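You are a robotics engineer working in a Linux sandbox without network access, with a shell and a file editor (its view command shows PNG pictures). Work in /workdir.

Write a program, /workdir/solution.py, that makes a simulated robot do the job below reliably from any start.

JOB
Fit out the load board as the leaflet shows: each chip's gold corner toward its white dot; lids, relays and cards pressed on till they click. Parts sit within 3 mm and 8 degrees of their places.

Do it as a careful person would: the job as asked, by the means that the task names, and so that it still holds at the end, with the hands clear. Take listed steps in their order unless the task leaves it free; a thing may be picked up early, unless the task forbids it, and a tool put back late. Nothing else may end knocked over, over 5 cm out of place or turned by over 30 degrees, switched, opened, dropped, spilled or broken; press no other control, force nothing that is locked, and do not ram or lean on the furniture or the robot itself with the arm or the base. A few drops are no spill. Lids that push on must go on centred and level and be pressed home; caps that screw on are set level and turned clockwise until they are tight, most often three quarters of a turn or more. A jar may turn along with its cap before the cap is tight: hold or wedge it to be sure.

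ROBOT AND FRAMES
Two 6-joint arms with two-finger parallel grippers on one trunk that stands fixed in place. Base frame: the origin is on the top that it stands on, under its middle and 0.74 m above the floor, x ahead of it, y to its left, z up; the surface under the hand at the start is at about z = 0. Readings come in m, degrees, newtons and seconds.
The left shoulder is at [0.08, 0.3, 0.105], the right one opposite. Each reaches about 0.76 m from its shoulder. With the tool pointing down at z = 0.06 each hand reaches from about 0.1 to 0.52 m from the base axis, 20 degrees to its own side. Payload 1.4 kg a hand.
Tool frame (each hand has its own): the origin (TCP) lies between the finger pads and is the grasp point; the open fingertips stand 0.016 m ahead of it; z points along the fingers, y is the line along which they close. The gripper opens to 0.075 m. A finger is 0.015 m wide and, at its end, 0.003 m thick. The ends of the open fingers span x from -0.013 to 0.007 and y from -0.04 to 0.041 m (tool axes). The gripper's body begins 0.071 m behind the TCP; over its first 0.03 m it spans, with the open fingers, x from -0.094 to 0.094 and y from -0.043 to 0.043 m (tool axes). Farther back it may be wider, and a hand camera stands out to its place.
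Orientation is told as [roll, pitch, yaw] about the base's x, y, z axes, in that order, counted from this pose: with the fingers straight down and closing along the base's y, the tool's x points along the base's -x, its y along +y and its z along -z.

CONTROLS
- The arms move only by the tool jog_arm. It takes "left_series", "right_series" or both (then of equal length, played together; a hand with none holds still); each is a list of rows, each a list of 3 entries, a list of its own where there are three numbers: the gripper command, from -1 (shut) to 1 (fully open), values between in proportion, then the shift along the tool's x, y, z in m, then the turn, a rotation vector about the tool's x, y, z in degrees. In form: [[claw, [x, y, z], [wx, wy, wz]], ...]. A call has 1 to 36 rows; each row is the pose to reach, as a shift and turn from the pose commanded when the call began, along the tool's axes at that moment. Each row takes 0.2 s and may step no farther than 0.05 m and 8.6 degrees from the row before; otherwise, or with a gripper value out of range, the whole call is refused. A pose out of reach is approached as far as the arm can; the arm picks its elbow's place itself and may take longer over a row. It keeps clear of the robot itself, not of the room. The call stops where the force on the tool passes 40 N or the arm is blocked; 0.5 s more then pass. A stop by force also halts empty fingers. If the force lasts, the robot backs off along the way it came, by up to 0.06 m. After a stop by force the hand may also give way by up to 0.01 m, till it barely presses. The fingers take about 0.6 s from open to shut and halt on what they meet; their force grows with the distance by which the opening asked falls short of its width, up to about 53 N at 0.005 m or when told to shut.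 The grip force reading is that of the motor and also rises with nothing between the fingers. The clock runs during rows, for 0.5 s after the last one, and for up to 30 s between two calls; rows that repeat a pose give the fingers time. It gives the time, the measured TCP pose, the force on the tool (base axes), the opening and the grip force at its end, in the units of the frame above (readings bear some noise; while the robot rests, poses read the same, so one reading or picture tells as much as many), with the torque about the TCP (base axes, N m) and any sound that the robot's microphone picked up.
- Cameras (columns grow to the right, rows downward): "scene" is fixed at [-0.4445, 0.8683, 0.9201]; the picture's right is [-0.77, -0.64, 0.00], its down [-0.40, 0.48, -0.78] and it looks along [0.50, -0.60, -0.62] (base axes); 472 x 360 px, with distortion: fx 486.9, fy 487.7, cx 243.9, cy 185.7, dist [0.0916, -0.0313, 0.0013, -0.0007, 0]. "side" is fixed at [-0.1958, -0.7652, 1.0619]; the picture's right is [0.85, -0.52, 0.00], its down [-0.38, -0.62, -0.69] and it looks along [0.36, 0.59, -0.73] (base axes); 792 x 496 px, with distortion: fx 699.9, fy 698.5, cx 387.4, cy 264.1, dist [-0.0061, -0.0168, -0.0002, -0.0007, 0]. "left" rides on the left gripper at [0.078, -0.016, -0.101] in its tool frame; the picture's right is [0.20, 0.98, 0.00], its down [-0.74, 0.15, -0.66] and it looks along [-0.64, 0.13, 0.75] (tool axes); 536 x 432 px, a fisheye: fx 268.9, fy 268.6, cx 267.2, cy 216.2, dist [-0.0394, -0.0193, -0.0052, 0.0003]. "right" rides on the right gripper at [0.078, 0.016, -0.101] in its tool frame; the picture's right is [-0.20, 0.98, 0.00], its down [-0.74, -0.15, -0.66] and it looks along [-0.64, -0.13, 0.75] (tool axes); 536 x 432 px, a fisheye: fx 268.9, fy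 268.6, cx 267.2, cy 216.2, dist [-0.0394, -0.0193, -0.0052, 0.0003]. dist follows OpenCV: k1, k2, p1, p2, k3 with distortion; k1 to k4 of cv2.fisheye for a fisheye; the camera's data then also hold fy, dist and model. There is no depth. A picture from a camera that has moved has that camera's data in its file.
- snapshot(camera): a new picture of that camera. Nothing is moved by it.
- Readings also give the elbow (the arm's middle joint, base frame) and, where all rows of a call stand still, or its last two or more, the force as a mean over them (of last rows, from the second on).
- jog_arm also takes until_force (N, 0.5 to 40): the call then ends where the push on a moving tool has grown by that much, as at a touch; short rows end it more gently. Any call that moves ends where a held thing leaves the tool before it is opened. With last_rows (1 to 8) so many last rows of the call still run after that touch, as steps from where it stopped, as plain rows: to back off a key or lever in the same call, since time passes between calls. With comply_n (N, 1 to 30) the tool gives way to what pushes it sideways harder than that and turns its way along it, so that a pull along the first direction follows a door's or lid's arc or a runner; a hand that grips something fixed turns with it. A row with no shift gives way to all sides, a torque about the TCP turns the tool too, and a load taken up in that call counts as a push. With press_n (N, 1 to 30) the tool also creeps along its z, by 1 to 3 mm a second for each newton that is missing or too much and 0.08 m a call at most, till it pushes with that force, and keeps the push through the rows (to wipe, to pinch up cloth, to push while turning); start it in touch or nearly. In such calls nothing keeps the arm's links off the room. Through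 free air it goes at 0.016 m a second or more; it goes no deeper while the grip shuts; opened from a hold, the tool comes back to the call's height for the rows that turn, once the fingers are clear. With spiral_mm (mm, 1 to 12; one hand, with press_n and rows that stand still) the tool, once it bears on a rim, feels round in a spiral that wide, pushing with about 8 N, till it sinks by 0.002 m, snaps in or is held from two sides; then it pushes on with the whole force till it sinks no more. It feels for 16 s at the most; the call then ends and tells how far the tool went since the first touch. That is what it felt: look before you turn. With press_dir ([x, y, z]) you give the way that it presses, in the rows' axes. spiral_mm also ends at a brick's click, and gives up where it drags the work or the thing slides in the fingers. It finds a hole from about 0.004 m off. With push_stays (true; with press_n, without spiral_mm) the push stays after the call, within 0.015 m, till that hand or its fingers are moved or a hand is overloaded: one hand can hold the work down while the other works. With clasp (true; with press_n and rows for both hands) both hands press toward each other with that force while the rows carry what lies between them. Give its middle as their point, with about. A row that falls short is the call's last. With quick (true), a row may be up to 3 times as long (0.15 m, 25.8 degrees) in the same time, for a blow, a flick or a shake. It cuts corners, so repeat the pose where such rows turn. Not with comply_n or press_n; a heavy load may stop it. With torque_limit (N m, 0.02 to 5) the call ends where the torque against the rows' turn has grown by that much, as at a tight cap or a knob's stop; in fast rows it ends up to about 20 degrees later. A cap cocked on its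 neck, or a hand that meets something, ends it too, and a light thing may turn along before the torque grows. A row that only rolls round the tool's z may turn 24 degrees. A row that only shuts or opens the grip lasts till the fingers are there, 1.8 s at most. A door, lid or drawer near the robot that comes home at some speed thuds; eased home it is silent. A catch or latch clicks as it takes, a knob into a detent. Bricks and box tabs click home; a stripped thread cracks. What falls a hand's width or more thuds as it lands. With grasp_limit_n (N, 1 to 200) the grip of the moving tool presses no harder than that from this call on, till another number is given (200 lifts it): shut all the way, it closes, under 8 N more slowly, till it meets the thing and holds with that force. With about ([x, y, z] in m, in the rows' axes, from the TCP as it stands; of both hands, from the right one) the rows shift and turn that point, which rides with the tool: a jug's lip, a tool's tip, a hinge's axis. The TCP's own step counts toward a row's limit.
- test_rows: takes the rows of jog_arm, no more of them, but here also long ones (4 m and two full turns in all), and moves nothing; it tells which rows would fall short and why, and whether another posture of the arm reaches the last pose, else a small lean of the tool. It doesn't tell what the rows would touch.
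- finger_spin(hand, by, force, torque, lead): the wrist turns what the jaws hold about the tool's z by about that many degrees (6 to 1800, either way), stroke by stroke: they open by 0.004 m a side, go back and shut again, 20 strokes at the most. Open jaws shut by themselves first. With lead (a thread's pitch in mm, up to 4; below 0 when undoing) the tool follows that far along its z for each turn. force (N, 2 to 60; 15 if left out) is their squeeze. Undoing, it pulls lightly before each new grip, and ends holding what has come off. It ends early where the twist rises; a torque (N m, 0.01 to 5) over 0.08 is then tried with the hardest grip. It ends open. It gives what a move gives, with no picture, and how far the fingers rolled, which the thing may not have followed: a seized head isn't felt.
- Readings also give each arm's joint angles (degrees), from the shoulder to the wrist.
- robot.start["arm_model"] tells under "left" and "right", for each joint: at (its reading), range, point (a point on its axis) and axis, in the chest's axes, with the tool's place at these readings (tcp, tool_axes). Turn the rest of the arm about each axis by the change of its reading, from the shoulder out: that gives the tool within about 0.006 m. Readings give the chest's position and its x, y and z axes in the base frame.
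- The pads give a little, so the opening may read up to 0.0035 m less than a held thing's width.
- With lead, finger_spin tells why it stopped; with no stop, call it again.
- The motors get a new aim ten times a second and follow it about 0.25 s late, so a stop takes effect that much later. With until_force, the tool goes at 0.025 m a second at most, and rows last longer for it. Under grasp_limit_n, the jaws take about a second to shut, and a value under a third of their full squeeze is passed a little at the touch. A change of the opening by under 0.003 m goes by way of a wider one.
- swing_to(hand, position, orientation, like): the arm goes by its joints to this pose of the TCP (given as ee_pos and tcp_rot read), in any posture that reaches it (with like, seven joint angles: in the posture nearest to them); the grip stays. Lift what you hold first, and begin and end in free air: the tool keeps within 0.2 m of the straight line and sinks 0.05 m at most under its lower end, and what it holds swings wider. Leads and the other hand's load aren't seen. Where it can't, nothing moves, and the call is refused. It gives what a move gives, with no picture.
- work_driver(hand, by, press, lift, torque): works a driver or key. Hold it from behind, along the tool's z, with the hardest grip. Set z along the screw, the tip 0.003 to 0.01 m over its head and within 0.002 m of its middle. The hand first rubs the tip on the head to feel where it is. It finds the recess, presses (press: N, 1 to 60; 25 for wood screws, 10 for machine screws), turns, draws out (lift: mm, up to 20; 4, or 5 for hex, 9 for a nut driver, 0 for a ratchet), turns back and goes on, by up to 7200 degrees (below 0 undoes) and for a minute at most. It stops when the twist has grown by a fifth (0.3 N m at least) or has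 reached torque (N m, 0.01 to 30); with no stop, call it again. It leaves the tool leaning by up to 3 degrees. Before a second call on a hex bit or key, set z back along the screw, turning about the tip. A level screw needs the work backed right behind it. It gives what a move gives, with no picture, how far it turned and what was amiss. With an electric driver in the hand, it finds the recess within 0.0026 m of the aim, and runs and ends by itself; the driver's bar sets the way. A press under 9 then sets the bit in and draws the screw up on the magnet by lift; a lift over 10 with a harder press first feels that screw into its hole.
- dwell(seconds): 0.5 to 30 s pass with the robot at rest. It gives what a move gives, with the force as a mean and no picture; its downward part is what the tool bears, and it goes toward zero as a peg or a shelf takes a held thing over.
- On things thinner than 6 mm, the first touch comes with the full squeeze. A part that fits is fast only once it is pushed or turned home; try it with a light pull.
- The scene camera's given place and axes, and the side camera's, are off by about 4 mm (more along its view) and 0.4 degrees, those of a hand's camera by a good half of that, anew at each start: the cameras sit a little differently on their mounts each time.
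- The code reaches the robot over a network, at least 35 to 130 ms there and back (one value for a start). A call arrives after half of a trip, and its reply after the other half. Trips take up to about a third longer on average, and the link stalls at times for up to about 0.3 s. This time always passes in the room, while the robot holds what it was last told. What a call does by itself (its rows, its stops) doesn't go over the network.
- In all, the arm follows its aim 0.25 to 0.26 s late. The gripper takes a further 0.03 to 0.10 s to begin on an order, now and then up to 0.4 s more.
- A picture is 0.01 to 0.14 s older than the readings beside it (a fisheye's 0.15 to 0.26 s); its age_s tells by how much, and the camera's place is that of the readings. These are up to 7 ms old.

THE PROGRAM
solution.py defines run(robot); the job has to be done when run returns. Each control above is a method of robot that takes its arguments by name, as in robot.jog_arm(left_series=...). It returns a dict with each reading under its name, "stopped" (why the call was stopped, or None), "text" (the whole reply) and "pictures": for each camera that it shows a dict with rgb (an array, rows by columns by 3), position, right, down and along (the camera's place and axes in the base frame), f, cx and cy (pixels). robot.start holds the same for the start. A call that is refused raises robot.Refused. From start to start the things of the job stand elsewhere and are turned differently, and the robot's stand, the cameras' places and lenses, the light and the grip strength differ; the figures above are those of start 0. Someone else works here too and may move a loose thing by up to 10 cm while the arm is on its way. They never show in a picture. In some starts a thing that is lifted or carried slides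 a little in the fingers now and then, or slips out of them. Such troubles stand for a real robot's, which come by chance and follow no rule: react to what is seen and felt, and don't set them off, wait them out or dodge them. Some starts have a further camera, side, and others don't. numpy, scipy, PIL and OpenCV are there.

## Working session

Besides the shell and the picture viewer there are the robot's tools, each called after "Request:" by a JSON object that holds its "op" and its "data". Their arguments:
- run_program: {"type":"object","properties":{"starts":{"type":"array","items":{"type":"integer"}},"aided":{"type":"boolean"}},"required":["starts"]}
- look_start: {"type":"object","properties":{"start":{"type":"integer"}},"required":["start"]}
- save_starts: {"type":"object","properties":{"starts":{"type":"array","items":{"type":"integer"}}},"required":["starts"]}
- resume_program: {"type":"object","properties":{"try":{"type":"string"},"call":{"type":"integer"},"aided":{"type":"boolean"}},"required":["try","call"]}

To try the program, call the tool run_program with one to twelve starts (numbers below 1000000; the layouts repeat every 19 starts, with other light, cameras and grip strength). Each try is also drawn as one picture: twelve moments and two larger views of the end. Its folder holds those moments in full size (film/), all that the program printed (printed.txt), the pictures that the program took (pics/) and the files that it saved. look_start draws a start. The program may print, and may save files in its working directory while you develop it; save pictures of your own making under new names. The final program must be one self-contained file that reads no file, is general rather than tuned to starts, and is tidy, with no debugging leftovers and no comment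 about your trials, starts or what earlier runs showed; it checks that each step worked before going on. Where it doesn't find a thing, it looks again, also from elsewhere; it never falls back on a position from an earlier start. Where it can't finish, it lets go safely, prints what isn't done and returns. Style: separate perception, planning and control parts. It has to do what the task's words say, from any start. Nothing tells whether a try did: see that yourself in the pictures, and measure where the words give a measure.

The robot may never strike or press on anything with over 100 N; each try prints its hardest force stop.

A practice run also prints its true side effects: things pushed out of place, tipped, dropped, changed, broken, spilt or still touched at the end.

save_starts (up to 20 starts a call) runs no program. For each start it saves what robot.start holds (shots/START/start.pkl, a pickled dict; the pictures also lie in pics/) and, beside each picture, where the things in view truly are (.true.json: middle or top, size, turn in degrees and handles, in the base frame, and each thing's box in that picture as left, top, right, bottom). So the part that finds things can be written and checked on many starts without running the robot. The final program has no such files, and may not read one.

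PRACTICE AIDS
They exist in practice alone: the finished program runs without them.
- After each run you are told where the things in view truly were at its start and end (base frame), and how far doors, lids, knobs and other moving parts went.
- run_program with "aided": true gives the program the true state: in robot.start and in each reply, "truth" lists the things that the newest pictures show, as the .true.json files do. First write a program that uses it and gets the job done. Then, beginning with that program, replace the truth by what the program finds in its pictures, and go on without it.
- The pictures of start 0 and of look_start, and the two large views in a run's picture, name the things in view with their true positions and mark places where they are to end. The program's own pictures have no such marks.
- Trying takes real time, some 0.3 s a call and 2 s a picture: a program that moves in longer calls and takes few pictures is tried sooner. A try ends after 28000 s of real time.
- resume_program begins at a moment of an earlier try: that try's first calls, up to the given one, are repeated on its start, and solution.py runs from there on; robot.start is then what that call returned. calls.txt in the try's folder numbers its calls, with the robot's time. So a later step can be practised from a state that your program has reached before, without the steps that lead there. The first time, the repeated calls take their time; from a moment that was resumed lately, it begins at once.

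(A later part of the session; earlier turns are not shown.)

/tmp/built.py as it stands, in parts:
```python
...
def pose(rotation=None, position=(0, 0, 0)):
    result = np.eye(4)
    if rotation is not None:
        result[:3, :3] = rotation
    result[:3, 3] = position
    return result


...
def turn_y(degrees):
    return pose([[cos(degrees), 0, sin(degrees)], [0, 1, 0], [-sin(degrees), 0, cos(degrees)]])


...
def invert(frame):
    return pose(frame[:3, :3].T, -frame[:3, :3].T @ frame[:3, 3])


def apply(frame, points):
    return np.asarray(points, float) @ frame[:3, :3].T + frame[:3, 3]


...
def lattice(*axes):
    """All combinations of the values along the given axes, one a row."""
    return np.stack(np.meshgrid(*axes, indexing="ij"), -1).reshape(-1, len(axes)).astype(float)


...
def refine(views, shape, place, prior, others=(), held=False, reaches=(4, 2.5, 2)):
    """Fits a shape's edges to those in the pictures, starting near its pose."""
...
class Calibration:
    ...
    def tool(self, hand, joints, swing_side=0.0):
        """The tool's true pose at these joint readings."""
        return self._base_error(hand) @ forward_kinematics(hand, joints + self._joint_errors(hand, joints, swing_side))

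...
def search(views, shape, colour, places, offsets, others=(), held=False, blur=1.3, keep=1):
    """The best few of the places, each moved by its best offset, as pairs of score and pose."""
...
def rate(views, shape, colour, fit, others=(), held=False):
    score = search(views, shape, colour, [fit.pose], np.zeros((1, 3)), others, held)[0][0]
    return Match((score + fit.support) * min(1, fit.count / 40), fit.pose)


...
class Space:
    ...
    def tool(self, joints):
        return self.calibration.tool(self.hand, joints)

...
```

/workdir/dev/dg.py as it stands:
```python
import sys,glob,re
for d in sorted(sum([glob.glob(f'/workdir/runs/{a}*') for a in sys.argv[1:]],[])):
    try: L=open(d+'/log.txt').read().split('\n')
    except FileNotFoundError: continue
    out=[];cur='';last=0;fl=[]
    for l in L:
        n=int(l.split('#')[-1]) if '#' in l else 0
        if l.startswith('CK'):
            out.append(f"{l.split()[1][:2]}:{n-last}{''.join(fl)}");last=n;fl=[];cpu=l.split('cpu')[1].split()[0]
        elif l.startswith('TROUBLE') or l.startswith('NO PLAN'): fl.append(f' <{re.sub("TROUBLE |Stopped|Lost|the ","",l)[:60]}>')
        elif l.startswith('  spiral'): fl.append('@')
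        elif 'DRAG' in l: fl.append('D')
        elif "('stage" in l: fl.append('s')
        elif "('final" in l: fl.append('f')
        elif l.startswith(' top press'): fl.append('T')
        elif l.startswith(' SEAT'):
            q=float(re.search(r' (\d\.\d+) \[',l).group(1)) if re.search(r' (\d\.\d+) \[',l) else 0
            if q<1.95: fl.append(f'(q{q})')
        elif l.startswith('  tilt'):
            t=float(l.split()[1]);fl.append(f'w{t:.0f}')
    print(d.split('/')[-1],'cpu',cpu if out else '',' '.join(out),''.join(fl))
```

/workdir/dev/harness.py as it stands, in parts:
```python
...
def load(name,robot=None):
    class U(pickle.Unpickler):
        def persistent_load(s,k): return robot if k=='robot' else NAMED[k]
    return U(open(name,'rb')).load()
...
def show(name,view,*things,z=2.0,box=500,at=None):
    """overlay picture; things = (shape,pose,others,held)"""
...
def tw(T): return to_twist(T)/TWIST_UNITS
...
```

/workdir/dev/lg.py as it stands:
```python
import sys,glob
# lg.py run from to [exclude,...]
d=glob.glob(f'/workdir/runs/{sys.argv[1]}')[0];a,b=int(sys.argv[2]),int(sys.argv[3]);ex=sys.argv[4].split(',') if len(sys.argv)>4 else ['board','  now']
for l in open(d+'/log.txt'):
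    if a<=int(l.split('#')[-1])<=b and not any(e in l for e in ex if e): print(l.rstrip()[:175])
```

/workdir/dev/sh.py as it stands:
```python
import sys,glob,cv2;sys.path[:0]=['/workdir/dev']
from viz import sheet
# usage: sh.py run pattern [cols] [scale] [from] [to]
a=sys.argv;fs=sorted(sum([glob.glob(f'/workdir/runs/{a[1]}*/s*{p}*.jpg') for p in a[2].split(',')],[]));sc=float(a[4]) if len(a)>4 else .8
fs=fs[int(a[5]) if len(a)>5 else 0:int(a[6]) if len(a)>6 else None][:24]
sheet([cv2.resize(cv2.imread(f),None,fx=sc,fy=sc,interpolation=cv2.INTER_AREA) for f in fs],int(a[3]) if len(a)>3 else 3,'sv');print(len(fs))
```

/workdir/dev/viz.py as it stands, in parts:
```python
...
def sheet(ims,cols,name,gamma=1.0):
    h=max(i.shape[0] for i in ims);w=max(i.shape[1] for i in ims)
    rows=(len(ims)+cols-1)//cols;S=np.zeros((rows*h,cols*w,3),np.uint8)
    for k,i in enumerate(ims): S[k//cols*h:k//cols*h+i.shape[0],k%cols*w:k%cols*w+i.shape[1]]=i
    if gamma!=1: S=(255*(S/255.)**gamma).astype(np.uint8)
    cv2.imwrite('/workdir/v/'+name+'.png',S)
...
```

Request:
{"op": "run_program", "data": {"starts": [19,21,24,25,28,32,33,36], "aided": true}}

```text
start 19: the program ran to its end; ended at 1113 s after 586 calls; force stops 0; side effects: none; picture: runs/028_start19/film.png
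truly, at the start (base frame, m): contact block middle [0.338, 0.319, 0.009], turned 77.0 degrees; chip nest middle [0.203, 0.335, 0.007], turned 176.0 degrees; set-up chip middle [0.297, -0.158, 0.025], turned -90.0 degrees; heat sink middle [0.4, 0.066, 0.014], turned -156.0 degrees; contact block middle [0.415, 0.371, 0.009], turned -126.0 degrees; chip nest middle [0.301, 0.426, 0.007], turned -47.0 degrees; set-up chip middle [0.297, -0.206, 0.025], turned 0.0 degrees; heat sink middle [0.48, -0.26, 0.014], turned 57.0 degrees; socket lid middle [0.533, 0.397, 0.005], turned 100.0 degrees; socket lid middle [0.421, 0.16, 0.005], turned 45.0 degrees; orange relay middle [0.397, 0.003, 0.015], turned 2.0 degrees; white relay middle [0.444, -0.178, 0.015], turned 2.0 degrees; orange relay middle [0.137, -0.187, 0.015], turned -104.0 degrees; orange relay middle [0.566, -0.146, 0.015], turned -38.0 degrees; red plug-in card middle [0.153, -0.292, 0.004], turned 37.0 degrees; yellow plug-in card middle [0.176, 0.098, 0.004], turned -149.0 degrees
truly, at the end (base frame, m): contact block middle [0.264, 0.119, 0.022], turned 90.0 degrees; chip nest middle [0.264, 0.119, 0.03], turned 90.0 degrees; set-up chip middle [0.263, 0.118, 0.033], turned -90.0 degrees; heat sink middle [0.264, 0.119, 0.049], turned -156.0 degrees; contact block middle [0.264, 0.031, 0.022], turned -90.0 degrees; chip nest middle [0.264, 0.031, 0.03], turned -90.0 degrees; set-up chip middle [0.265, 0.031, 0.033], turned -90.0 degrees; heat sink middle [0.264, 0.031, 0.049], turned 57.0 degrees; socket lid middle [0.264, 0.031, 0.041], turned -90.0 degrees; socket lid middle [0.264, 0.119, 0.041], turned 90.0 degrees; orange relay middle [0.33, 0.132, 0.029], turned 91.0 degrees; white relay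 middle [0.33, 0.094, 0.03], turned -90.0 degrees; orange relay middle [0.33, 0.056, 0.03], turned -90.0 degrees; orange relay middle [0.33, 0.018, 0.029], turned 90.0 degrees; red plug-in card middle [0.29, 0.183, 0.039], turned 90.0 degrees; yellow plug-in card middle [0.29, -0.033, 0.039], turned -90.0 degrees
The board is fitted out.

start 21: the program ran to its end; ended at 2758 s after 1305 calls; force stops 0; side effects: none; picture: runs/028_start21/film.png
truly, at the start (base frame, m): contact block middle [0.376, 0.215, 0.009], turned 88.0 degrees; chip nest middle [0.286, 0.107, 0.007], turned -81.0 degrees; set-up chip middle [0.297, -0.358, 0.025], turned -90.0 degrees; heat sink middle [0.408, -0.216, 0.014], turned 46.0 degrees; contact block middle [0.112, 0.086, 0.009], turned -172.0 degrees; chip nest middle [0.09, 0.16, 0.007], turned -1.0 degrees; set-up chip middle [0.297, -0.406, 0.025], turned 0.0 degrees; heat sink middle [0.144, -0.279, 0.014], turned 103.0 degrees; socket lid middle [0.363, 0.111, 0.005], turned 107.0 degrees; socket lid middle [0.455, 0.195, 0.005], turned 34.0 degrees; orange relay middle [0.195, -0.469, 0.015], turned 56.0 degrees; white relay middle [0.427, -0.112, 0.015], turned -79.0 degrees; orange relay middle [0.085, -0.091, 0.015], turned 113.0 degrees; orange relay middle [0.175, -0.211, 0.015], turned 3.0 degrees; red plug-in card middle [0.547, -0.48, 0.004], turned 72.0 degrees; yellow plug-in card middle [0.422, -0.016, 0.004], turned 85.0 degrees
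truly, at the end (base frame, m): contact block middle [0.264, -0.169, 0.022], turned 90.0 degrees; chip nest middle [0.264, -0.081, 0.03], turned -90.0 degrees; set-up chip middle [0.264, -0.081, 0.033], turned -90.0 degrees; heat sink middle [0.264, -0.081, 0.049], turned 46.0 degrees; contact block middle [0.264, -0.081, 0.022], turned 90.0 degrees; chip nest middle [0.264, -0.169, 0.03], turned -90.0 degrees; set-up chip middle [0.263, -0.168, 0.033], turned -90.0 degrees; heat sink middle [0.263, -0.169, 0.049], turned 102.0 degrees; socket lid middle [0.264, -0.081, 0.041], turned 90.0 degrees; socket lid middle [0.264, -0.169, 0.041], turned 90.0 degrees; orange relay middle [0.33, -0.068, 0.029], turned 90.0 degrees; white relay middle [0.33, -0.106, 0.029], turned -90.0 degrees; orange relay middle [0.33, -0.144, 0.029], turned 90.0 degrees; orange relay middle [0.33, -0.182, 0.029], turned -90.0 degrees; red plug-in card middle [0.297, 0.056, 0.004], turned -179.0 degrees; yellow plug-in card middle [0.29, -0.233, 0.04], turned -90.0 degrees
Not done: red card in J1

start 24: the program ran to its end; ended at 2953 s after 1260 calls; force stops 0; side effects: none; picture: runs/028_start24/film.png
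truly, at the start (base frame, m): contact block middle [0.431, 0.436, 0.009], turned -83.0 degrees; chip nest middle [0.254, 0.499, 0.007], turned -118.0 degrees; set-up chip middle [0.276, 0.052, 0.025], turned -98.0 degrees; heat sink middle [0.362, -0.123, 0.014], turned -86.0 degrees; contact block middle [0.309, 0.664, 0.009], turned -138.0 degrees; chip nest middle [0.26, 0.582, 0.007], turned -25.0 degrees; set-up chip middle [0.269, 0.004, 0.025], turned -8.0 degrees; heat sink middle [0.468, 0.014, 0.014], turned -120.0 degrees; socket lid middle [0.058, 0.431, 0.005], turned 121.0 degrees; socket lid middle [0.473, 0.621, 0.005], turned 37.0 degrees; orange relay middle [0.166, 0.234, 0.015], turned -179.0 degrees; white relay middle [0.14, 0.289, 0.015], turned 111.0 degrees; orange relay middle [0.092, -0.056, 0.015], turned -89.0 degrees; orange relay middle [0.472, -0.083, 0.015], turned 157.0 degrees; red plug-in card middle [0.173, 0.012, 0.011], turned -8.0 degrees; yellow plug-in card middle [0.413, 0.273, 0.004], turned -32.0 degrees
truly, at the end (base frame, m): contact block middle [0.264, 0.319, 0.022], turned -90.0 degrees; chip nest middle [0.264, 0.231, 0.03], turned 90.0 degrees; set-up chip middle [0.264, 0.232, 0.033], turned -90.0 degrees; heat sink middle [0.264, 0.231, 0.049], turned -56.0 degrees; contact block middle [0.264, 0.231, 0.022], turned -90.0 degrees; chip nest middle [0.264, 0.319, 0.03], turned -90.0 degrees; set-up chip middle [0.264, 0.319, 0.033], turned -90.0 degrees; heat sink middle [0.264, 0.319, 0.049], turned -120.0 degrees; socket lid middle [0.264, 0.231, 0.041], turned 90.0 degrees; socket lid middle [0.264, 0.319, 0.041], turned 90.0 degrees; orange relay middle [0.33, 0.255, 0.03], turned 90.0 degrees; white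 relay middle [0.33, 0.294, 0.029], turned 90.0 degrees; orange relay middle [0.33, 0.332, 0.029], turned -90.0 degrees; orange relay middle [0.33, 0.218, 0.03], turned 90.0 degrees; red plug-in card middle [0.289, 0.386, 0.049], turned 89.0 degrees; yellow plug-in card middle [0.29, 0.167, 0.04], turned -90.0 degrees
Not done: red card in J1

start 25: the program ran to its end; ended at 945 s after 523 calls; force stops 0; side effects: none; picture: runs/028_start25/film.png
truly, at the start (base frame, m): contact block middle [0.406, 0.23, 0.009], turned -176.0 degrees; chip nest middle [0.163, 0.339, 0.007], turned 125.0 degrees; set-up chip middle [0.297, -0.058, 0.025], turned -90.0 degrees; heat sink middle [0.114, -0.104, 0.014], turned -53.0 degrees; contact block middle [0.172, 0.499, 0.009], turned -177.0 degrees; chip nest middle [0.43, 0.317, 0.007], turned 16.0 degrees; set-up chip middle [0.297, -0.106, 0.025], turned 0.0 degrees; heat sink middle [0.179, -0.1, 0.014], turned -47.0 degrees; socket lid middle [0.261, 0.455, 0.005], turned 120.0 degrees; socket lid middle [0.257, 0.565, 0.005], turned 163.0 degrees; orange relay middle [0.274, -0.207, 0.015], turned 109.0 degrees; white relay middle [0.175, 0.206, 0.015], turned 108.0 degrees; orange relay middle [0.168, 0.133, 0.015], turned -172.0 degrees; orange relay middle [0.57, -0.004, 0.015], turned 139.0 degrees; red plug-in card middle [0.445, 0.143, 0.004], turned -93.0 degrees; yellow plug-in card middle [0.427, -0.095, 0.011], turned -176.0 degrees
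truly, at the end (base frame, m): contact block middle [0.264, 0.219, 0.022], turned 90.0 degrees; chip nest middle [0.264, 0.131, 0.03], turned -90.0 degrees; set-up chip middle [0.263, 0.219, 0.033], turned -90.0 degrees; heat sink middle [0.264, 0.219, 0.049], turned -55.0 degrees; contact block middle [0.264, 0.131, 0.022], turned 90.0 degrees; chip nest middle [0.264, 0.219, 0.03], turned -90.0 degrees; set-up chip middle [0.264, 0.132, 0.033], turned -90.0 degrees; heat sink middle [0.264, 0.131, 0.049], turned -18.0 degrees; socket lid middle [0.264, 0.219, 0.041], turned 90.0 degrees; socket lid middle [0.264, 0.131, 0.041], turned 90.0 degrees; orange relay middle [0.33, 0.156, 0.029], turned -90.0 degrees; white relay middle [0.33, 0.194, 0.029], turned 90.0 degrees; orange relay middle [0.33, 0.232, 0.029], turned -90.0 degrees; orange relay middle [0.33, 0.118, 0.029], turned 90.0 degrees; red plug-in card middle [0.29, 0.281, 0.04], turned -90.0 degrees; yellow plug-in card middle [0.29, 0.067, 0.039], turned -90.0 degrees
The board is fitted out.

start 28: the program ran to its end; ended at 1042 s after 559 calls; force stops 0; side effects: none; picture: runs/028_start28/film.png
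truly, at the start (base frame, m): contact block middle [0.421, 0.323, 0.009], turned 132.0 degrees; chip nest middle [0.109, 0.422, 0.007], turned -93.0 degrees; set-up chip middle [0.297, -0.058, 0.025], turned -90.0 degrees; heat sink middle [0.13, 0.04, 0.014], turned 93.0 degrees; contact block middle [0.081, 0.531, 0.009], turned 59.0 degrees; chip nest middle [0.419, 0.488, 0.007], turned 156.0 degrees; set-up chip middle [0.297, -0.106, 0.025], turned 0.0 degrees; heat sink middle [0.031, -0.082, 0.014], turned 100.0 degrees; socket lid middle [0.26, 0.476, 0.005], turned 56.0 degrees; socket lid middle [0.434, 0.213, 0.005], turned -103.0 degrees; orange relay middle [0.395, 0.043, 0.015], turned 92.0 degrees; white relay middle [0.43, 0.029, 0.015], turned 67.0 degrees; orange relay middle [0.409, 0.094, 0.015], turned -136.0 degrees; orange relay middle [0.401, -0.189, 0.008], turned 156.0 degrees; red plug-in card middle [0.142, -0.053, 0.004], turned 63.0 degrees; yellow plug-in card middle [0.515, -0.077, 0.004], turned -179.0 degrees
truly, at the end (base frame, m): contact block middle [0.264, 0.131, 0.022], turned 90.0 degrees; chip nest middle [0.264, 0.131, 0.03], turned -90.0 degrees; set-up chip middle [0.264, 0.22, 0.033], turned -90.0 degrees; heat sink middle [0.264, 0.219, 0.049], turned 93.0 degrees; contact block middle [0.264, 0.219, 0.022], turned -90.0 degrees; chip nest middle [0.264, 0.219, 0.03], turned 90.0 degrees; set-up chip middle [0.264, 0.132, 0.033], turned -90.0 degrees; heat sink middle [0.264, 0.131, 0.049], turned 99.0 degrees; socket lid middle [0.264, 0.219, 0.041], turned -90.0 degrees; socket lid middle [0.264, 0.131, 0.041], turned -90.0 degrees; orange relay middle [0.33, 0.156, 0.029], turned 90.0 degrees; white relay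 middle [0.33, 0.194, 0.029], turned 90.0 degrees; orange relay middle [0.33, 0.232, 0.029], turned 89.0 degrees; orange relay middle [0.33, 0.118, 0.029], turned 90.0 degrees; red plug-in card middle [0.29, 0.284, 0.04], turned -90.0 degrees; yellow plug-in card middle [0.29, 0.067, 0.039], turned -90.0 degrees
The board is fitted out.

start 32: the program ran to its end; ended at 3329 s after 1406 calls; force stops 0; side effects: none; picture: runs/028_start32/film.png
truly, at the start (base frame, m): contact block middle [0.422, -0.011, 0.009], turned 119.0 degrees; chip nest middle [0.495, 0.229, 0.007], turned 139.0 degrees; set-up chip middle [0.297, -0.308, 0.025], turned -90.0 degrees; heat sink middle [0.427, -0.116, 0.014], turned -152.0 degrees; contact block middle [0.159, 0.101, 0.009], turned 148.0 degrees; chip nest middle [0.308, 0.131, 0.007], turned 114.0 degrees; set-up chip middle [0.297, -0.356, 0.025], turned 0.0 degrees; heat sink middle [0.403, -0.487, 0.014], turned -164.0 degrees; socket lid middle [0.375, 0.348, 0.005], turned -55.0 degrees; socket lid middle [0.136, -0.128, 0.005], turned -111.0 degrees; orange relay middle [0.399, -0.197, 0.015], turned 1.0 degrees; white relay middle [0.107, -0.382, 0.015], turned 56.0 degrees; orange relay middle [0.438, -0.178, 0.015], turned 80.0 degrees; orange relay middle [0.132, -0.247, 0.015], turned 72.0 degrees; red plug-in card middle [0.467, -0.374, 0.004], turned -167.0 degrees; yellow plug-in card middle [0.293, -0.474, 0.004], turned 71.0 degrees
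truly, at the end (base frame, m): contact block middle [0.264, -0.119, 0.022], turned 91.0 degrees; chip nest middle [0.264, -0.119, 0.03], turned -90.0 degrees; heat sink middle [0.264, -0.119, 0.049], turned -152.0 degrees; contact block middle [0.264, -0.031, 0.022], turned -90.0 degrees; chip nest middle [0.264, -0.031, 0.03], turned 90.0 degrees; set-up chip middle [0.265, -0.119, 0.033], turned -90.0 degrees; heat sink middle [0.264, -0.031, 0.049], turned -164.0 degrees; socket lid middle [0.264, -0.119, 0.041], turned -90.0 degrees; socket lid middle [0.264, -0.031, 0.041], turned 90.0 degrees; orange relay middle [0.33, -0.018, 0.029], turned -90.0 degrees; white relay middle [0.107, -0.382, 0.015], turned 56.0 degrees; orange relay middle [0.33, -0.094, 0.029], turned -90.0 degrees; orange relay middle [0.33, -0.132, 0.03], turned -90.0 degrees; red plug-in card middle [0.29, 0.033, 0.039], turned 90.0 degrees; yellow plug-in card middle [0.29, -0.183, 0.04], turned 90.0 degrees; guide bush middle [0.269, -0.537, 0.028], turned -90.0 degrees
Not done: white relay in K2

start 33: the program ran to its end; ended at 1310 s after 723 calls; force stops 0; side effects: none; picture: runs/028_start33/film.png
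truly, at the start (base frame, m): contact block middle [0.1, 0.638, 0.009], turned -95.0 degrees; chip nest middle [0.497, 0.683, 0.007], turned -75.0 degrees; set-up chip middle [0.297, 0.142, 0.025], turned -90.0 degrees; heat sink middle [0.46, 0.077, 0.014], turned -174.0 degrees; contact block middle [0.22, 0.663, 0.009], turned -161.0 degrees; chip nest middle [0.159, 0.498, 0.007], turned -95.0 degrees; set-up chip middle [0.297, 0.094, 0.025], turned 0.0 degrees; heat sink middle [0.102, 0.075, 0.014], turned -21.0 degrees; socket lid middle [0.293, 0.649, 0.005], turned 96.0 degrees; socket lid middle [0.334, 0.814, 0.005], turned 76.0 degrees; orange relay middle [0.46, 0.392, 0.015], turned 13.0 degrees; white relay middle [0.404, 0.384, 0.015], turned -39.0 degrees; orange relay middle [0.371, 0.55, 0.015], turned -2.0 degrees; orange relay middle [0.132, 0.193, 0.015], turned 39.0 degrees; red plug-in card middle [0.206, 0.207, 0.011], turned -59.0 degrees; yellow plug-in card middle [0.439, -0.023, 0.004], turned -171.0 degrees
truly, at the end (base frame, m): contact block middle [0.264, 0.419, 0.022], turned -90.0 degrees; chip nest middle [0.264, 0.331, 0.03], turned -90.0 degrees; set-up chip middle [0.264, 0.42, 0.033], turned -90.0 degrees; heat sink middle [0.264, 0.331, 0.049], turned -173.0 degrees; contact block middle [0.264, 0.331, 0.022], turned 90.0 degrees; chip nest middle [0.264, 0.419, 0.03], turned 90.0 degrees; set-up chip middle [0.263, 0.332, 0.033], turned -90.0 degrees; heat sink middle [0.264, 0.419, 0.049], turned -21.0 degrees; socket lid middle [0.264, 0.419, 0.041], turned 90.0 degrees; socket lid middle [0.264, 0.331, 0.041], turned 90.0 degrees; orange relay middle [0.33, 0.432, 0.029], turned -90.0 degrees; white relay middle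 [0.33, 0.394, 0.029], turned -89.0 degrees; orange relay middle [0.33, 0.356, 0.029], turned -90.0 degrees; orange relay middle [0.33, 0.318, 0.029], turned -90.0 degrees; red plug-in card middle [0.29, 0.482, 0.039], turned 90.0 degrees; yellow plug-in card middle [0.29, 0.267, 0.04], turned -90.0 degrees
The board is fitted out.

start 36: the program ran to its end; ended at 1745 s after 943 calls; force stops 0; side effects: none; picture: runs/028_start36/film.png
truly, at the start (base frame, m): contact block middle [0.417, 0.363, 0.009], turned 115.0 degrees; chip nest middle [0.226, 0.694, 0.007], turned 41.0 degrees; set-up chip middle [0.289, 0.128, 0.025], turned -89.0 degrees; heat sink middle [0.267, -0.03, 0.014], turned 11.0 degrees; contact block middle [0.112, 0.688, 0.009], turned 141.0 degrees; chip nest middle [0.143, 0.538, 0.007], turned 170.0 degrees; set-up chip middle [0.29, 0.08, 0.025], turned 1.0 degrees; heat sink middle [0.39, 0.201, 0.014], turned 37.0 degrees; socket lid middle [0.431, 0.562, 0.005], turned 64.0 degrees; socket lid middle [0.13, 0.426, 0.005], turned 21.0 degrees; orange relay middle [0.447, 0.086, 0.011], turned 51.0 degrees; white relay middle [0.433, 0.151, 0.008], turned 76.0 degrees; orange relay middle [0.163, 0.157, 0.015], turned -111.0 degrees; orange relay middle [0.157, 0.34, 0.015], turned -106.0 degrees; red plug-in card middle [0.195, 0.015, 0.004], turned -163.0 degrees; yellow plug-in card middle [0.511, 0.058, 0.004], turned 148.0 degrees
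truly, at the end (base frame, m): contact block middle [0.264, 0.331, 0.022], turned 90.0 degrees; chip nest middle [0.264, 0.331, 0.03], turned -90.0 degrees; set-up chip middle [0.264, 0.332, 0.033], turned -90.0 degrees; heat sink middle [0.264, 0.331, 0.049], turned 41.0 degrees; contact block middle [0.264, 0.419, 0.022], turned 90.0 degrees; chip nest middle [0.264, 0.419, 0.03], turned 90.0 degrees; set-up chip middle [0.264, 0.419, 0.033], turned -90.0 degrees; heat sink middle [0.263, 0.419, 0.049], turned 36.0 degrees; socket lid middle [0.264, 0.331, 0.041], turned -90.0 degrees; socket lid middle [0.264, 0.419, 0.041], turned -90.0 degrees; orange relay middle [0.33, 0.318, 0.029], turned -91.0 degrees; white relay middle [0.409, 0.435, 0.008], turned 89.0 degrees; orange relay middle [0.33, 0.432, 0.029], turned -90.0 degrees; orange relay middle [0.33, 0.356, 0.03], turned 90.0 degrees; red plug-in card middle [0.29, 0.484, 0.041], turned 90.0 degrees; yellow plug-in card middle [0.29, 0.267, 0.039], turned -90.0 degrees
Not done: white relay in K2
```

```bash
cd /workdir; sed -i 's/if l.startswith(.CK.):/if l.startswith("CK"):/' dev/dg.py; python dev/dg.py 028 | cut -c1-900
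```

```text
028_start19 cpu 229 su:52 0:21f 1:20f 2:24f 3:18f 4:19f 5:36sf 6:26f 7:34Df 8:23f 9:25f 10:26f 11:27f 12:27f 13:76 <NO PLAN [] #378>sf 14:62Dfw-25w-11 15:68fw-11@@ 
028_start21 cpu 634 su:50 0:21f 1:22f 2:21f 3:37sf 4:19f 5:19f 6:40f <('fingers missed part') [([363, 111, 5], 107.0, 0), ([455, 1>f <('socket lid is not where it was seen') [([363, 111, 5], 107>f 7:80sssf 8:23f 9:19f 10:26f 11:25f 12:21f 13:24f 14:397Dfsfw-5@@@ <('part does not go in') [([291, -17, 48], 90.0, 9)] #543> <again ('out of reach') #546>ffw-17w2@@@ <('part does not go in') [([290, -17, 48], 90.0, 7)] #628> <again ('no clear way') #630> <again ('no clear way') #632>fDfw-13@@TT(q1.74)(q1.27)(q1.49) <('red card does not sit in its seat') [([288, -36, 39], -92.>f <NO PLAN [array([294.06, -25.33,   6.55])] #726> <NO PLAN [] #757> <NO PLAN [] #786> <NO PLAN [] #815> 15:36fw-12@ 14:423 <NO PLAN [] #880> <NO PLAN [] #910>sffw-3@@@ <('part does not go in') [([290, -18, 48], 90.0, 9)] #1019>ffw-2@@@ <('part does not go in') [([290, -18, 48], 90.0, 8)] #1084>ffw-2@@@ <('part does not go
028_start24 cpu 1895 su:51 0:20f 1:20f 2:23f 3:30f <('chip nest is not where it was seen') [([200, 551, 7], -114>f 4:24f 5:22f 6:23f 7:36Df 8:19f 9:22f 10:22f 11:48sf@ 12:27f@ 13:25f 14:413sfw3@@@ <('part does not go in') [([288, 383, 48], -89.0, 8)] #506> <again ('no clear way') #508> <again ('no clear way') #510>fDf <NO PLAN [array([280.67, 384.58,   2.45])] #523>fw7@@@ <('part does not go in') [([289, 386, 57], 90.0, 177)] #638> <again ('no clear way') #640> <again ('no clear way') #642>f <NO PLAN [array([293.92, 390.42,  46.08])] #649> <NO PLAN [array([294.64, 389.91,  50.63])] #680> <NO PLAN [array([294.85, 389.35,  50.17])] #709> <NO PLAN [array([295.38, 389.29,  49.  ])] #738> <NO PLAN [array([294.97, 389.46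,  49.78])] #767> <NO PLAN [array([295.09, 389.62,  49.76])] #796> 15:47sfw-6 14:386 <NO PLAN [array([294.95, 389.69,  48.71])] #872> <NO PLAN [array([294.92, 389.19,  50.36])]
028_start25 cpu 158 su:50 0:19f 1:18f 2:20f 3:23f(q1.9) 4:20f 5:23f 6:25f 7:22f 8:23f 9:22f 10:22f 11:29f 12:45f <('fingers met something') [([274, -207, 15], 109.0, 0), ([33>f 13:24f 14:59fw-0@@(q1.36) 15:78Dssfsfw-9 
028_start28 cpu 212 su:52 0:22f 1:22f 2:20f 3:30Df 4:20f 5:17f 6:27f 7:22f 8:20f 9:35f@ 10:23f 11:25f 12:25f 13:61ssff 14:60fw-36w9@ 15:77DsDDsffw-9 
028_start32 cpu 2666 su:50 0:21f 1:21f 2:22f 3:31f(q1.67) 4:22f 5:39sf 6:26f 7:30f 8:22f 9:20f 10:25f 11:423 <NO PLAN [array([ 105.27, -380.12,   15.16])] #329> <NO PLAN [array([ 104.42, -380.47,   14.29])] #362> <NO PLAN [array([ 104.43, -380.58,   14.02])] #392> <NO PLAN [array([ 104.41, -380.47,   14.6 ])] #422> <NO PLAN [array([ 104.64, -380.45,   14.44])] #452> <NO PLAN [array([ 104.88, -380.36,   14.91])] #482> <NO PLAN [array([ 104.86, -380.3 ,   14.41])] #512> <NO PLAN [array([ 104.53, -380.62,   14.37])] #542> <NO PLAN [array([ 104.61, -380.54,   14.54])] #572> <NO PLAN [array([ 103.98, -380.94,   15.27])] #602> <NO PLAN [array([ 104.58, -380.34,   14.52])] #632> <NO PLAN [array([ 104.94, -380.54,   14.3 ])] #662> <NO PLAN [array([ 104.45, -380.73,   13.99])] #692> <NO PLAN [array([ 104.83, -380.34,   14.51])] #722> 12:24f 13:37sf 14:139fw-21w-9 <('no clear way') [([286, -197, 6
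028_start33 cpu 178 su:42 0:18f 1:18f 2:19f 3:33sf 4:18f 5:23f 6:22f 7:26f 8:22f 9:22f 10:23f 11:24f 12:23f 13:25f 14:317ssfw-6@@@ <('part does not go in') [([290, 482, 48], 90.0, 8)] #437>ffw-3@@@ <('part does not go in') [([290, 482, 48], 90.0, 9)] #498>ffw2@@@ <('part does not go in') [([289, 482, 49], 90.0, 8)] #571> <again ('no clear way') #573> <again ('no clear way') #575>f <('red card is not where it was seen') [([288, 562, 4], 91.0,>fw-32w-32w-24@@(q1.01) 15:47sfw-7 
028_start36 cpu 464 su:41 0:19f 1:23f 2:20f 3:22f 4:22f 5:21f 6:25f 7:23f 8:21f 9:18f 10:21f 11:212ssssssssssssss 12:20f 13:40sf 14:119fw-2@@@ <('part does not go in') [([290, 482, 48], 91.0, 8)] #606> <again ('no clear way') #608> <again ('no clear way') #610>f <('red card is not where it was seen') [([301, 559, 4], 101.0>fw-25w-8@(q1.11) 15:66sfw-7@ 11:209ssssssssssssss 
```

```bash
cd /workdir; python dev/lg.py 028_start33 358 440 '  now,xx' | cut -c1-140; python dev/sh.py 028_start33 red_card 4 1.0 0 16
```

```text
  board fit 0.83 470 #358
 SEAT orange relay in K4 2.64 [-0.24  0.97  1.68  0.1   0.    0.61] #358
 TRUTH [11.  0. -0.] -90.0 0 [0.014, 0.044] #358
CK 13 call 358 t 587.9 cpu 104 #358
red card in J1 at [195. 208.  13.] left 4.6 ('stage [400. 363.   1.]', 1, 8, 56, 72) #358
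 inspect 1.8 [   0.16   -3.88   47.67   -0.83 -178.88  -10.35] #361
red card in J1 at [195. 207.  12.] left 2.1 ('stage [400. 363.   1.]', 15, 15, 56, 66) #361
 inspect 1.85 [ 0.66  4.61  4.71  4.87 -0.8   0.83] #364
 down [ 0.57  1.4   0.06 -0.03 -0.14 -0.08] #367
 closed 54.3 [ 0.52  1.9  -0.81 -0.26 -0.43 -0.01] #368
  held 1.56 0 [ 0.87 -0.16 -1.66 -0.27 -1.49  0.49] #371
 set down [-1.2   6.48  1.96 -0.92  0.34  0.24] [-1.2  -1.07  6.69] #373
red card in J1 at [398. 339.   4.] left 1.7 ('final', 0, 82, 56, 72) #376
 inspect 2.66 [-3.58  1.86 -4.12  1.07  1.3   0.22] #379
 down [-0.46 -0.6  -0.24  0.09 -0.13  0.03] #381
 closed 54.7 [ 0.15  0.23  0.02 -0.19  0.09 -0.13] #382
  wall 0.0 [  0.   113.95   0.  ] #383
  held 2.24 0 [ 0.72 -0.02  0.35 -0.02  0.14 -0.07] #385
  board fit 0.95 174 #385
  board [-0.22 -0.3  -0.23 -0.14 -0.   -0.04] #385
  loosened [-2.74  3.55  0.72] 55.7 5.9 #387
  swung [0.04 4.86 2.63] 55.7 4.9 #388
  held 2.12 0 [-0.4  -0.06  0.68  0.12  6.04  0.07] #392
  tilt -6.04 [ 0.08 -4.58 43.66] true [([289, 498, 57], 90.0, 13)] #392
  held 1.85 0 [-0.3   0.02  0.48  0.05  0.61  0.05] #394
  board fit 0.89 349 #394
  board [ 0.35 -0.29  0.12  0.14  0.08 -0.03] #394
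  held 1.77 0 [-0.17  0.03  0.26  0.03  0.29  0.03] #398
  board fit 0.84 328 #398
  board [-0.03 -0.43  0.22 -0.21  0.02 -0.19] #398
  held 1.73 0 [-0.05  0.01  0.07  0.04  0.09  0.03] #402
  board fit 0.84 328 #402
  board [-0.36  0.06 -0.25  0.12  0.09  0.1 ] #402
  in [ 0.03 -0.23 10.28] 10.0 [1.4, 2.0, 9.8] #403
  pushed [-0.27 -0.21  9.69] [-1.2, 0.4, 11.9] #404
  spiral [-0.08  0.18 11.32] [-0.1, -0.3, 1.7] #407
  held 1.81 0 [ 0.02  0.02 -0.05  0.04  0.12  0.02] #410
  board fit 0.88 329 #410
  board [0.48 0.21 0.03 0.08 0.01 0.05] #410
  held 1.74 0 [-0.01  0.02  0.02  0.    0.12  0.01] #412
  board fit 0.85 326 #412
  board [-0.38 -0.03 -0.23  0.   -0.01  0.05] #412
  in [ 0.37  0.17 10.33] 10.0 [1.8, 1.5, 8.9] #416
  pushed [-0.17  0.34  9.94] [1.0, 0.2, 10.7] #417
  spiral [ 0.27  0.49 11.61] [-0.1, -2.0, 0.2] #420
  held 1.73 0 [-0.02 -0.01  0.05  0.01  0.09  0.05] #423
  board fit 0.84 347 #423
  board [-0.18  0.2  -0.12 -0.05  0.19 -0.05] #423
  held 1.76 0 [-0.03  0.02  0.01  0.02  0.   -0.02] #427
  board fit 0.84 314 #427
  board [ 0.4   0.14  0.23  0.01 -0.2   0.13] #427
  in [ 0.07  0.09 10.57] 10.0 [1.5, 1.3, 7.4] #431
  pushed [-0.3   0.37 10.07] [3.4, 1.9, 12.3] #432
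  spiral [ 0.27  0.38 11.38] [-0.9, -1.0, 1.8] #435
TROUBLE Stopped('the part does not go in') [([290, 482, 48], 90.0, 8)] #437
16
```

View /workdir/v/sv.png

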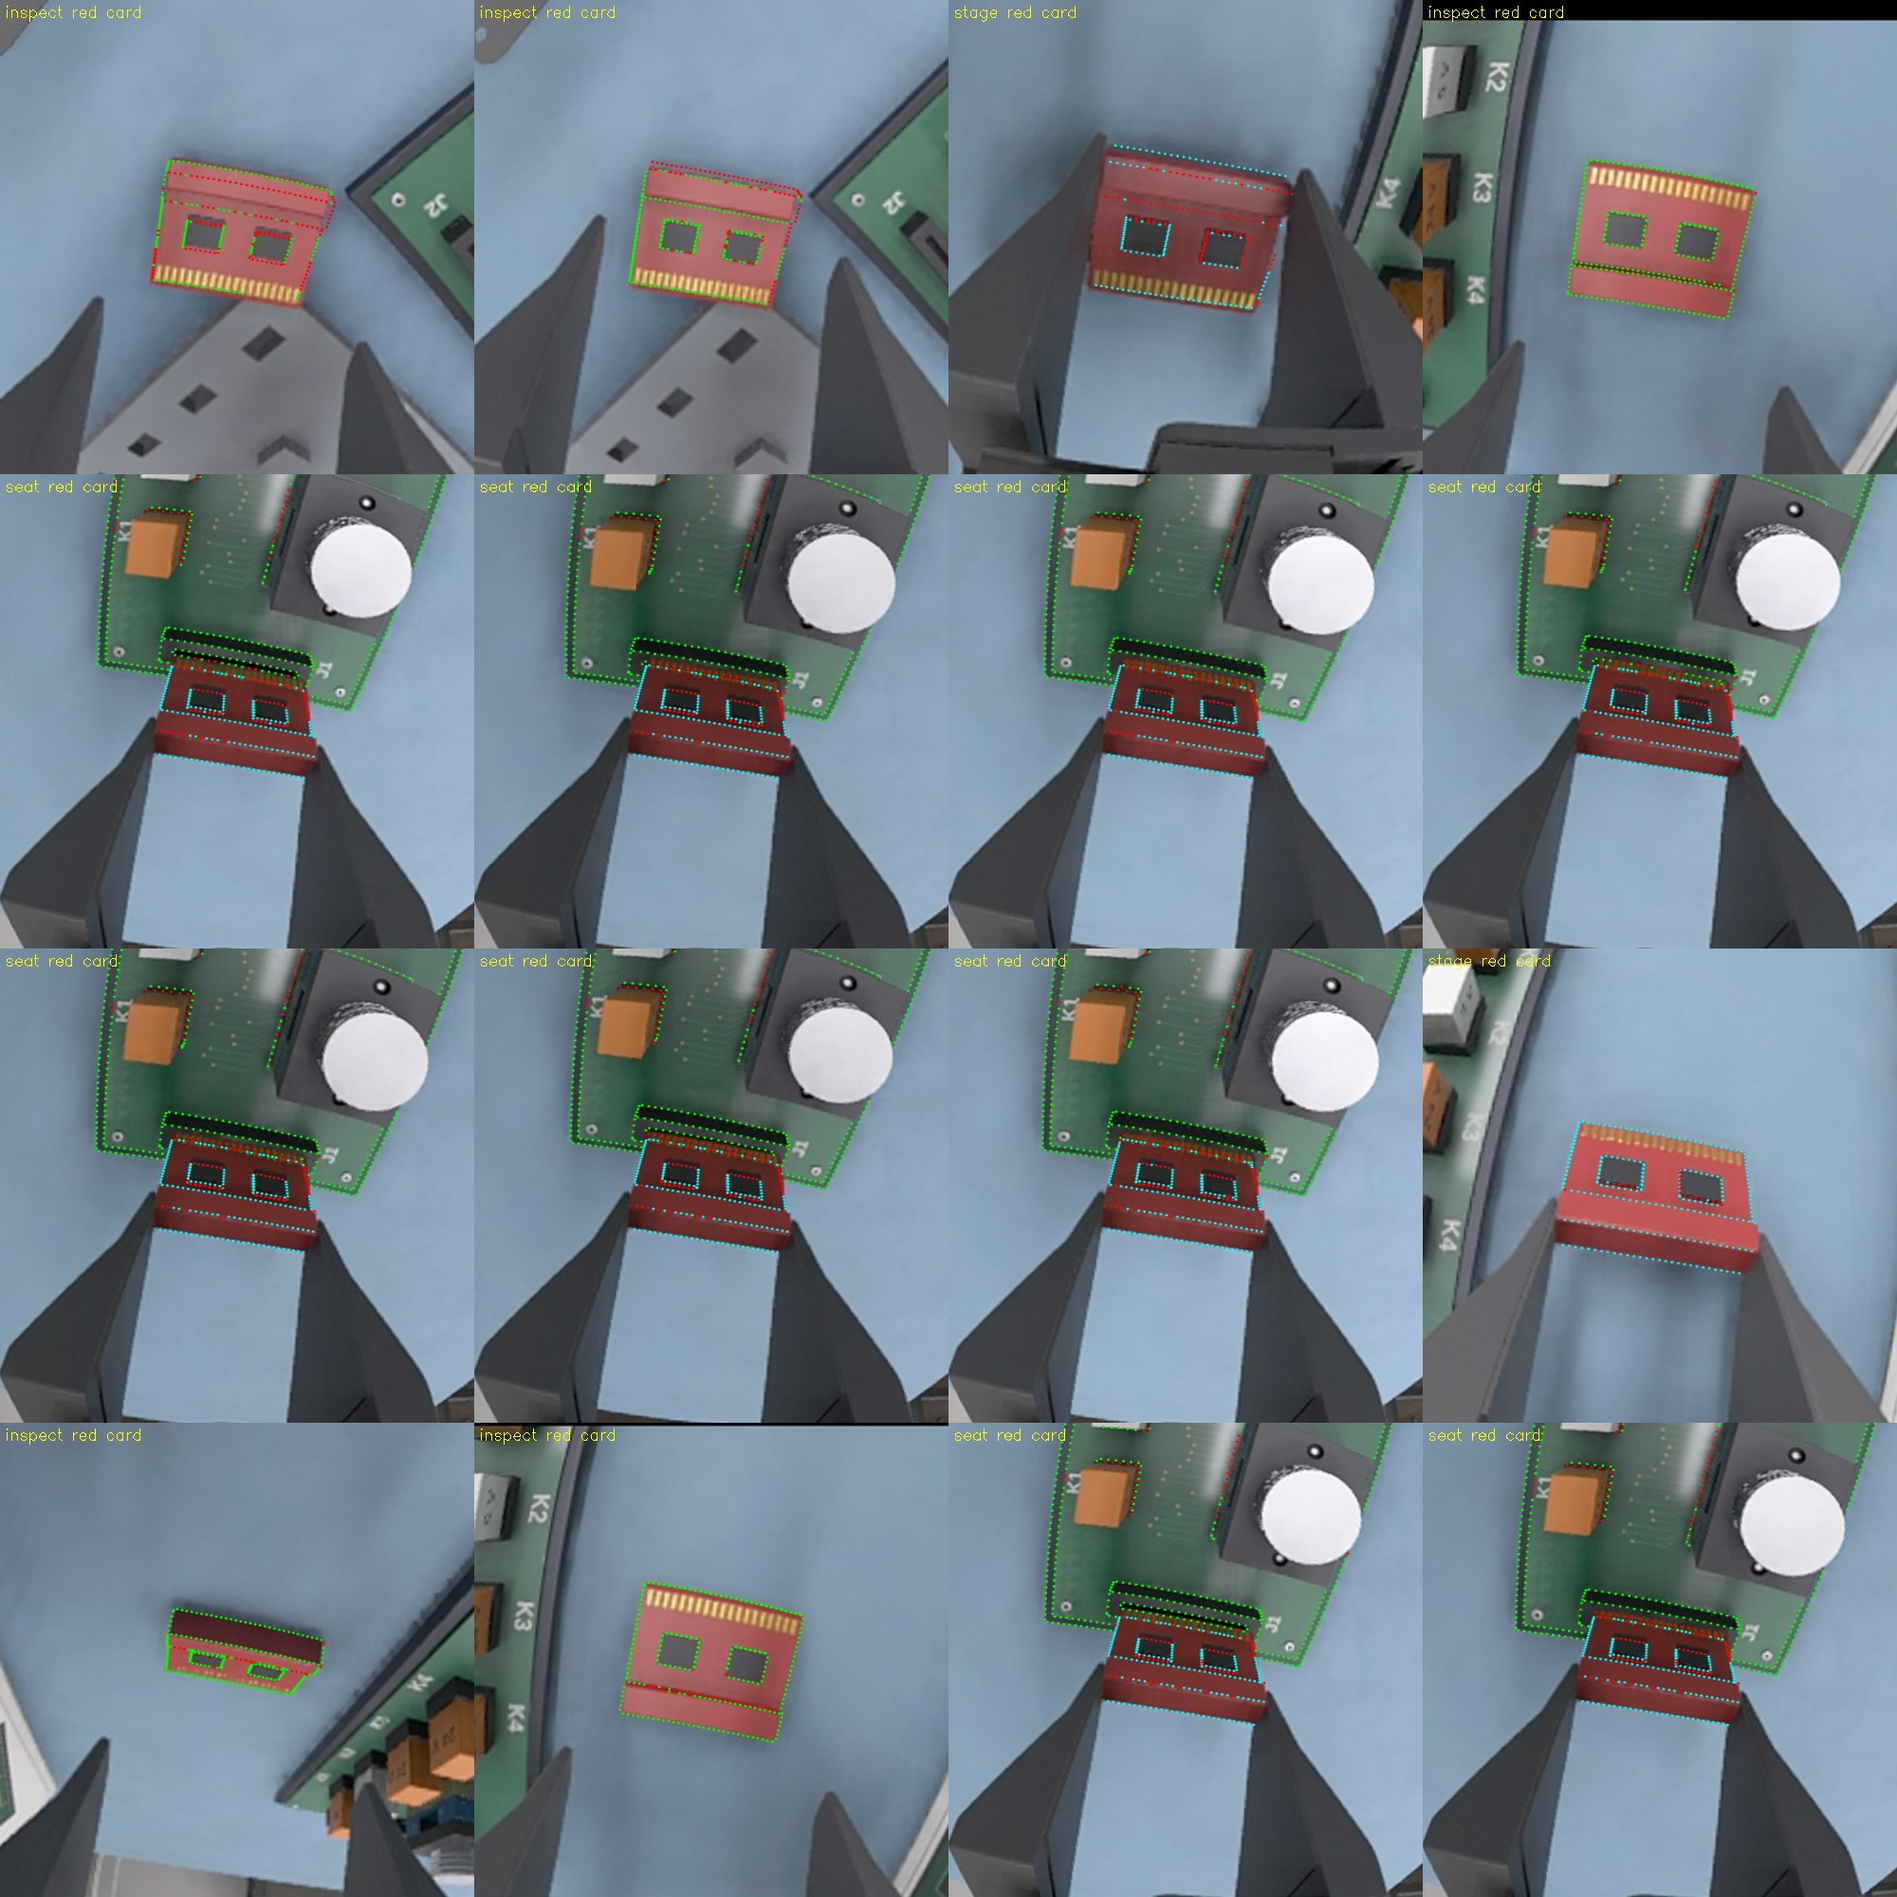

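```bash
cd /workdir; cat > dev/h3.py <<'F'
from harness import *
import viz
os.chdir('/tmp')
run=sys.argv[1];ims=[]
for n in map(int,sys.argv[2].split(',')):
    kind,view,held=load(f'/workdir/ck/keep/{run}_{n:04d}_held.pkl')
    pads=view.tool@pose(position=PAD_MIDDLE);d=lambda P,Q:tw(invert(pads)@P@invert(Q)@pads)
    slides=lattice(np.arange(-5,5.1),[0],np.arange(-5,5.1))@pads[:3,:3].T
    R=[]
    for t in range(-20,21,2):
        sc,g=search([view],kind.shape,kind.colour,[pads@turn_y(t)@invert(pads)@held],slides,(),True)[0]
        f=refine([view],kind.shape,g,Prior(g,pads,(1.5,.3,1.5,.4,float(sys.argv[3]),.4)),held=True);m=rate([view],kind.shape,kind.colour,f,(),True)
        R.append((m.quality,f.pose));print(n,t,'sc %.2f q %.2f s %.2f n %d'%(sc,m.quality,f.support,f.count),d(f.pose,held).round(1),'tilt %.1f'%np.degrees(np.arccos(f.pose[2,2])))
    for P in (None,held,max(R,key=lambda r:r[0])[1]):
        show.n=0;show('x',view,*([(kind.shape,P,(),True)] if P is not None else []),z=5,box=660,at=apply(held,(0,0,25)));ims.append(cv2.imread('s001_x.jpg'))
viz.sheet(ims,3,'sv')
F
python dev/h3.py 028_start33 392,402 0.7
```

```text
392 -20 sc 0.98 q 1.43 s 0.39 n 151 [ -0.5   0.   -1.   -0.  -17.4   0. ] tilt 19.2
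392 -18 sc 1.07 q 1.41 s 0.42 n 158 [  2.4   0.1  -4.8  -0.  -17.6   0. ] tilt 19.4
392 -16 sc 0.96 q 1.41 s 0.41 n 154 [ -0.2   0.   -1.4  -0.  -16.8   0. ] tilt 18.6
392 -14 sc 0.84 q 1.24 s 0.35 n 211 [ -1.1  -0.6   0.4   0.4 -11.6   0.2] tilt 13.5
392 -12 sc 0.91 q 1.28 s 0.38 n 211 [ -1.9  -0.6   1.5   0.4 -10.6   0.2] tilt 12.4
392 -10 sc 0.90 q 1.27 s 0.37 n 212 [-2.8 -0.7  2.7  0.5 -9.8  0.2] tilt 11.6
392 -8 sc 1.00 q 1.44 s 0.54 n 234 [ 6.4 -0.1  3.3  0.3 -7.  -0.1] tilt 8.8
392 -6 sc 1.11 q 1.49 s 0.51 n 241 [ 5.7 -0.1  2.1  0.3 -5.  -0. ] tilt 6.8
392 -4 sc 1.08 q 1.50 s 0.51 n 257 [ 5.1 -0.2  1.5  0.1 -2.7  0.2] tilt 4.6
392 -2 sc 1.06 q 1.53 s 0.53 n 255 [ 4.2 -0.1  3.   0.2 -2.2  0.1] tilt 4.0
392 0 sc 1.10 q 1.78 s 0.50 n 241 [ 1.1 -0.1 -1.2  0.1  2.8  0.1] tilt 0.9
392 2 sc 1.28 q 2.01 s 0.60 n 241 [ 0.8 -0.1 -0.8  0.   4.2  0.3] tilt 2.4
392 4 sc 1.43 q 2.12 s 0.70 n 241 [-0.4 -0.1  0.7  0.1  6.1  0.1] tilt 4.2
392 6 sc 1.39 q 2.11 s 0.72 n 241 [-0.6 -0.   0.9  0.1  6.6 -0. ] tilt 4.7
392 8 sc 1.16 q 2.08 s 0.71 n 246 [-1.1 -0.1  1.8  0.1  7.2 -0. ] tilt 5.3
392 10 sc 1.15 q 2.03 s 0.80 n 248 [-1.5 -0.1  2.8 -0.  12.9  0.1] tilt 11.0
392 12 sc 1.08 q 2.06 s 0.82 n 248 [-1.7 -0.1  3.2 -0.  13.4  0.1] tilt 11.6
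392 14 sc 0.97 q 2.08 s 0.84 n 248 [-1.9 -0.1  3.4 -0.  13.9  0.1] tilt 12.1
392 16 sc 0.98 q 1.45 s 0.45 n 251 [-4.9 -0.1 -2.5  0.1 16.3 -0. ] tilt 14.5
392 18 sc 1.02 q 1.42 s 0.45 n 251 [-5.1 -0.1 -2.2  0.1 16.8 -0. ] tilt 15.0
392 20 sc 0.98 q 1.27 s 0.41 n 247 [-6.5 -0.2 -4.   0.3 20.5 -0.1] tilt 18.7
402 -20 sc 0.80 q 1.13 s 0.36 n 211 [  1.1  -0.5  -1.9   0.4 -18.5   0.1] tilt 18.3
402 -18 sc 0.83 q 1.16 s 0.36 n 211 [ -1.5  -0.6   1.4   0.4 -17.1   0.1] tilt 16.9
402 -16 sc 0.87 q 1.16 s 0.36 n 221 [ -1.2  -0.6   1.2   0.5 -14.9   0.1] tilt 14.7
402 -14 sc 1.01 q 1.41 s 0.53 n 241 [  6.4  -0.    1.5   0.2 -11.8  -0.1] tilt 11.6
402 -12 sc 1.01 q 1.44 s 0.54 n 241 [  5.7  -0.1   1.    0.1 -10.2   0.1] tilt 9.9
402 -10 sc 0.97 q 1.40 s 0.53 n 255 [  5.8  -0.1   0.8   0.1 -10.    0.1] tilt 9.8
402 -8 sc 0.99 q 1.27 s 0.40 n 255 [ 4.4 -0.  -1.   0.1 -7.3  0. ] tilt 7.1
402 -6 sc 1.13 q 1.82 s 0.59 n 241 [ 1.8 -0.  -2.2  0.1 -3.2  0.1] tilt 3.0
402 -4 sc 1.28 q 1.87 s 0.63 n 241 [ 1.2 -0.  -1.6  0.  -2.6  0.1] tilt 2.4
402 -2 sc 1.27 q 1.88 s 0.66 n 241 [ 0.7 -0.  -0.9  0.  -1.9  0.2] tilt 1.7
402 0 sc 1.05 q 1.73 s 0.68 n 241 [-0.   0.   0.1  0.   0.1  0. ] tilt 0.3
402 2 sc 1.02 q 1.77 s 0.72 n 248 [-0.2 -0.   0.5  0.   4.4  0. ] tilt 4.7
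402 4 sc 1.05 q 1.83 s 0.76 n 248 [-0.6 -0.   1.1 -0.   5.2  0.1] tilt 5.4
402 6 sc 1.00 q 1.85 s 0.79 n 265 [-1.2 -0.1  1.8 -0.1  7.   0. ] tilt 7.2
402 8 sc 0.94 q 1.72 s 0.75 n 265 [-0.9 -0.5  1.5  0.3 10.1  0.2] tilt 10.3
402 10 sc 0.95 q 1.31 s 0.45 n 251 [-4.3  0.1 -4.4 -0.1  8.5  0. ] tilt 8.8
402 12 sc 0.91 q 1.24 s 0.42 n 250 [-5.3  0.1 -4.6  0.  10.6 -0.1] tilt 10.9
402 14 sc 0.73 q 0.96 s 0.37 n 250 [-5.8  0.1 -3.8  0.1 12.7 -0.1] tilt 12.9
402 16 sc 0.79 q 1.05 s 0.46 n 283 [ 4.6  0.  -5.3  0.1 15.4 -0.1] tilt 15.6
402 18 sc 0.80 q 1.14 s 0.51 n 275 [ 1.8  0.1 -1.9 -0.  18.2 -0. ] tilt 18.4
402 20 sc 0.76 q 1.17 s 0.52 n 273 [ 1.3  0.  -1.2 -0.1 18.8 -0. ] tilt 19.0
```

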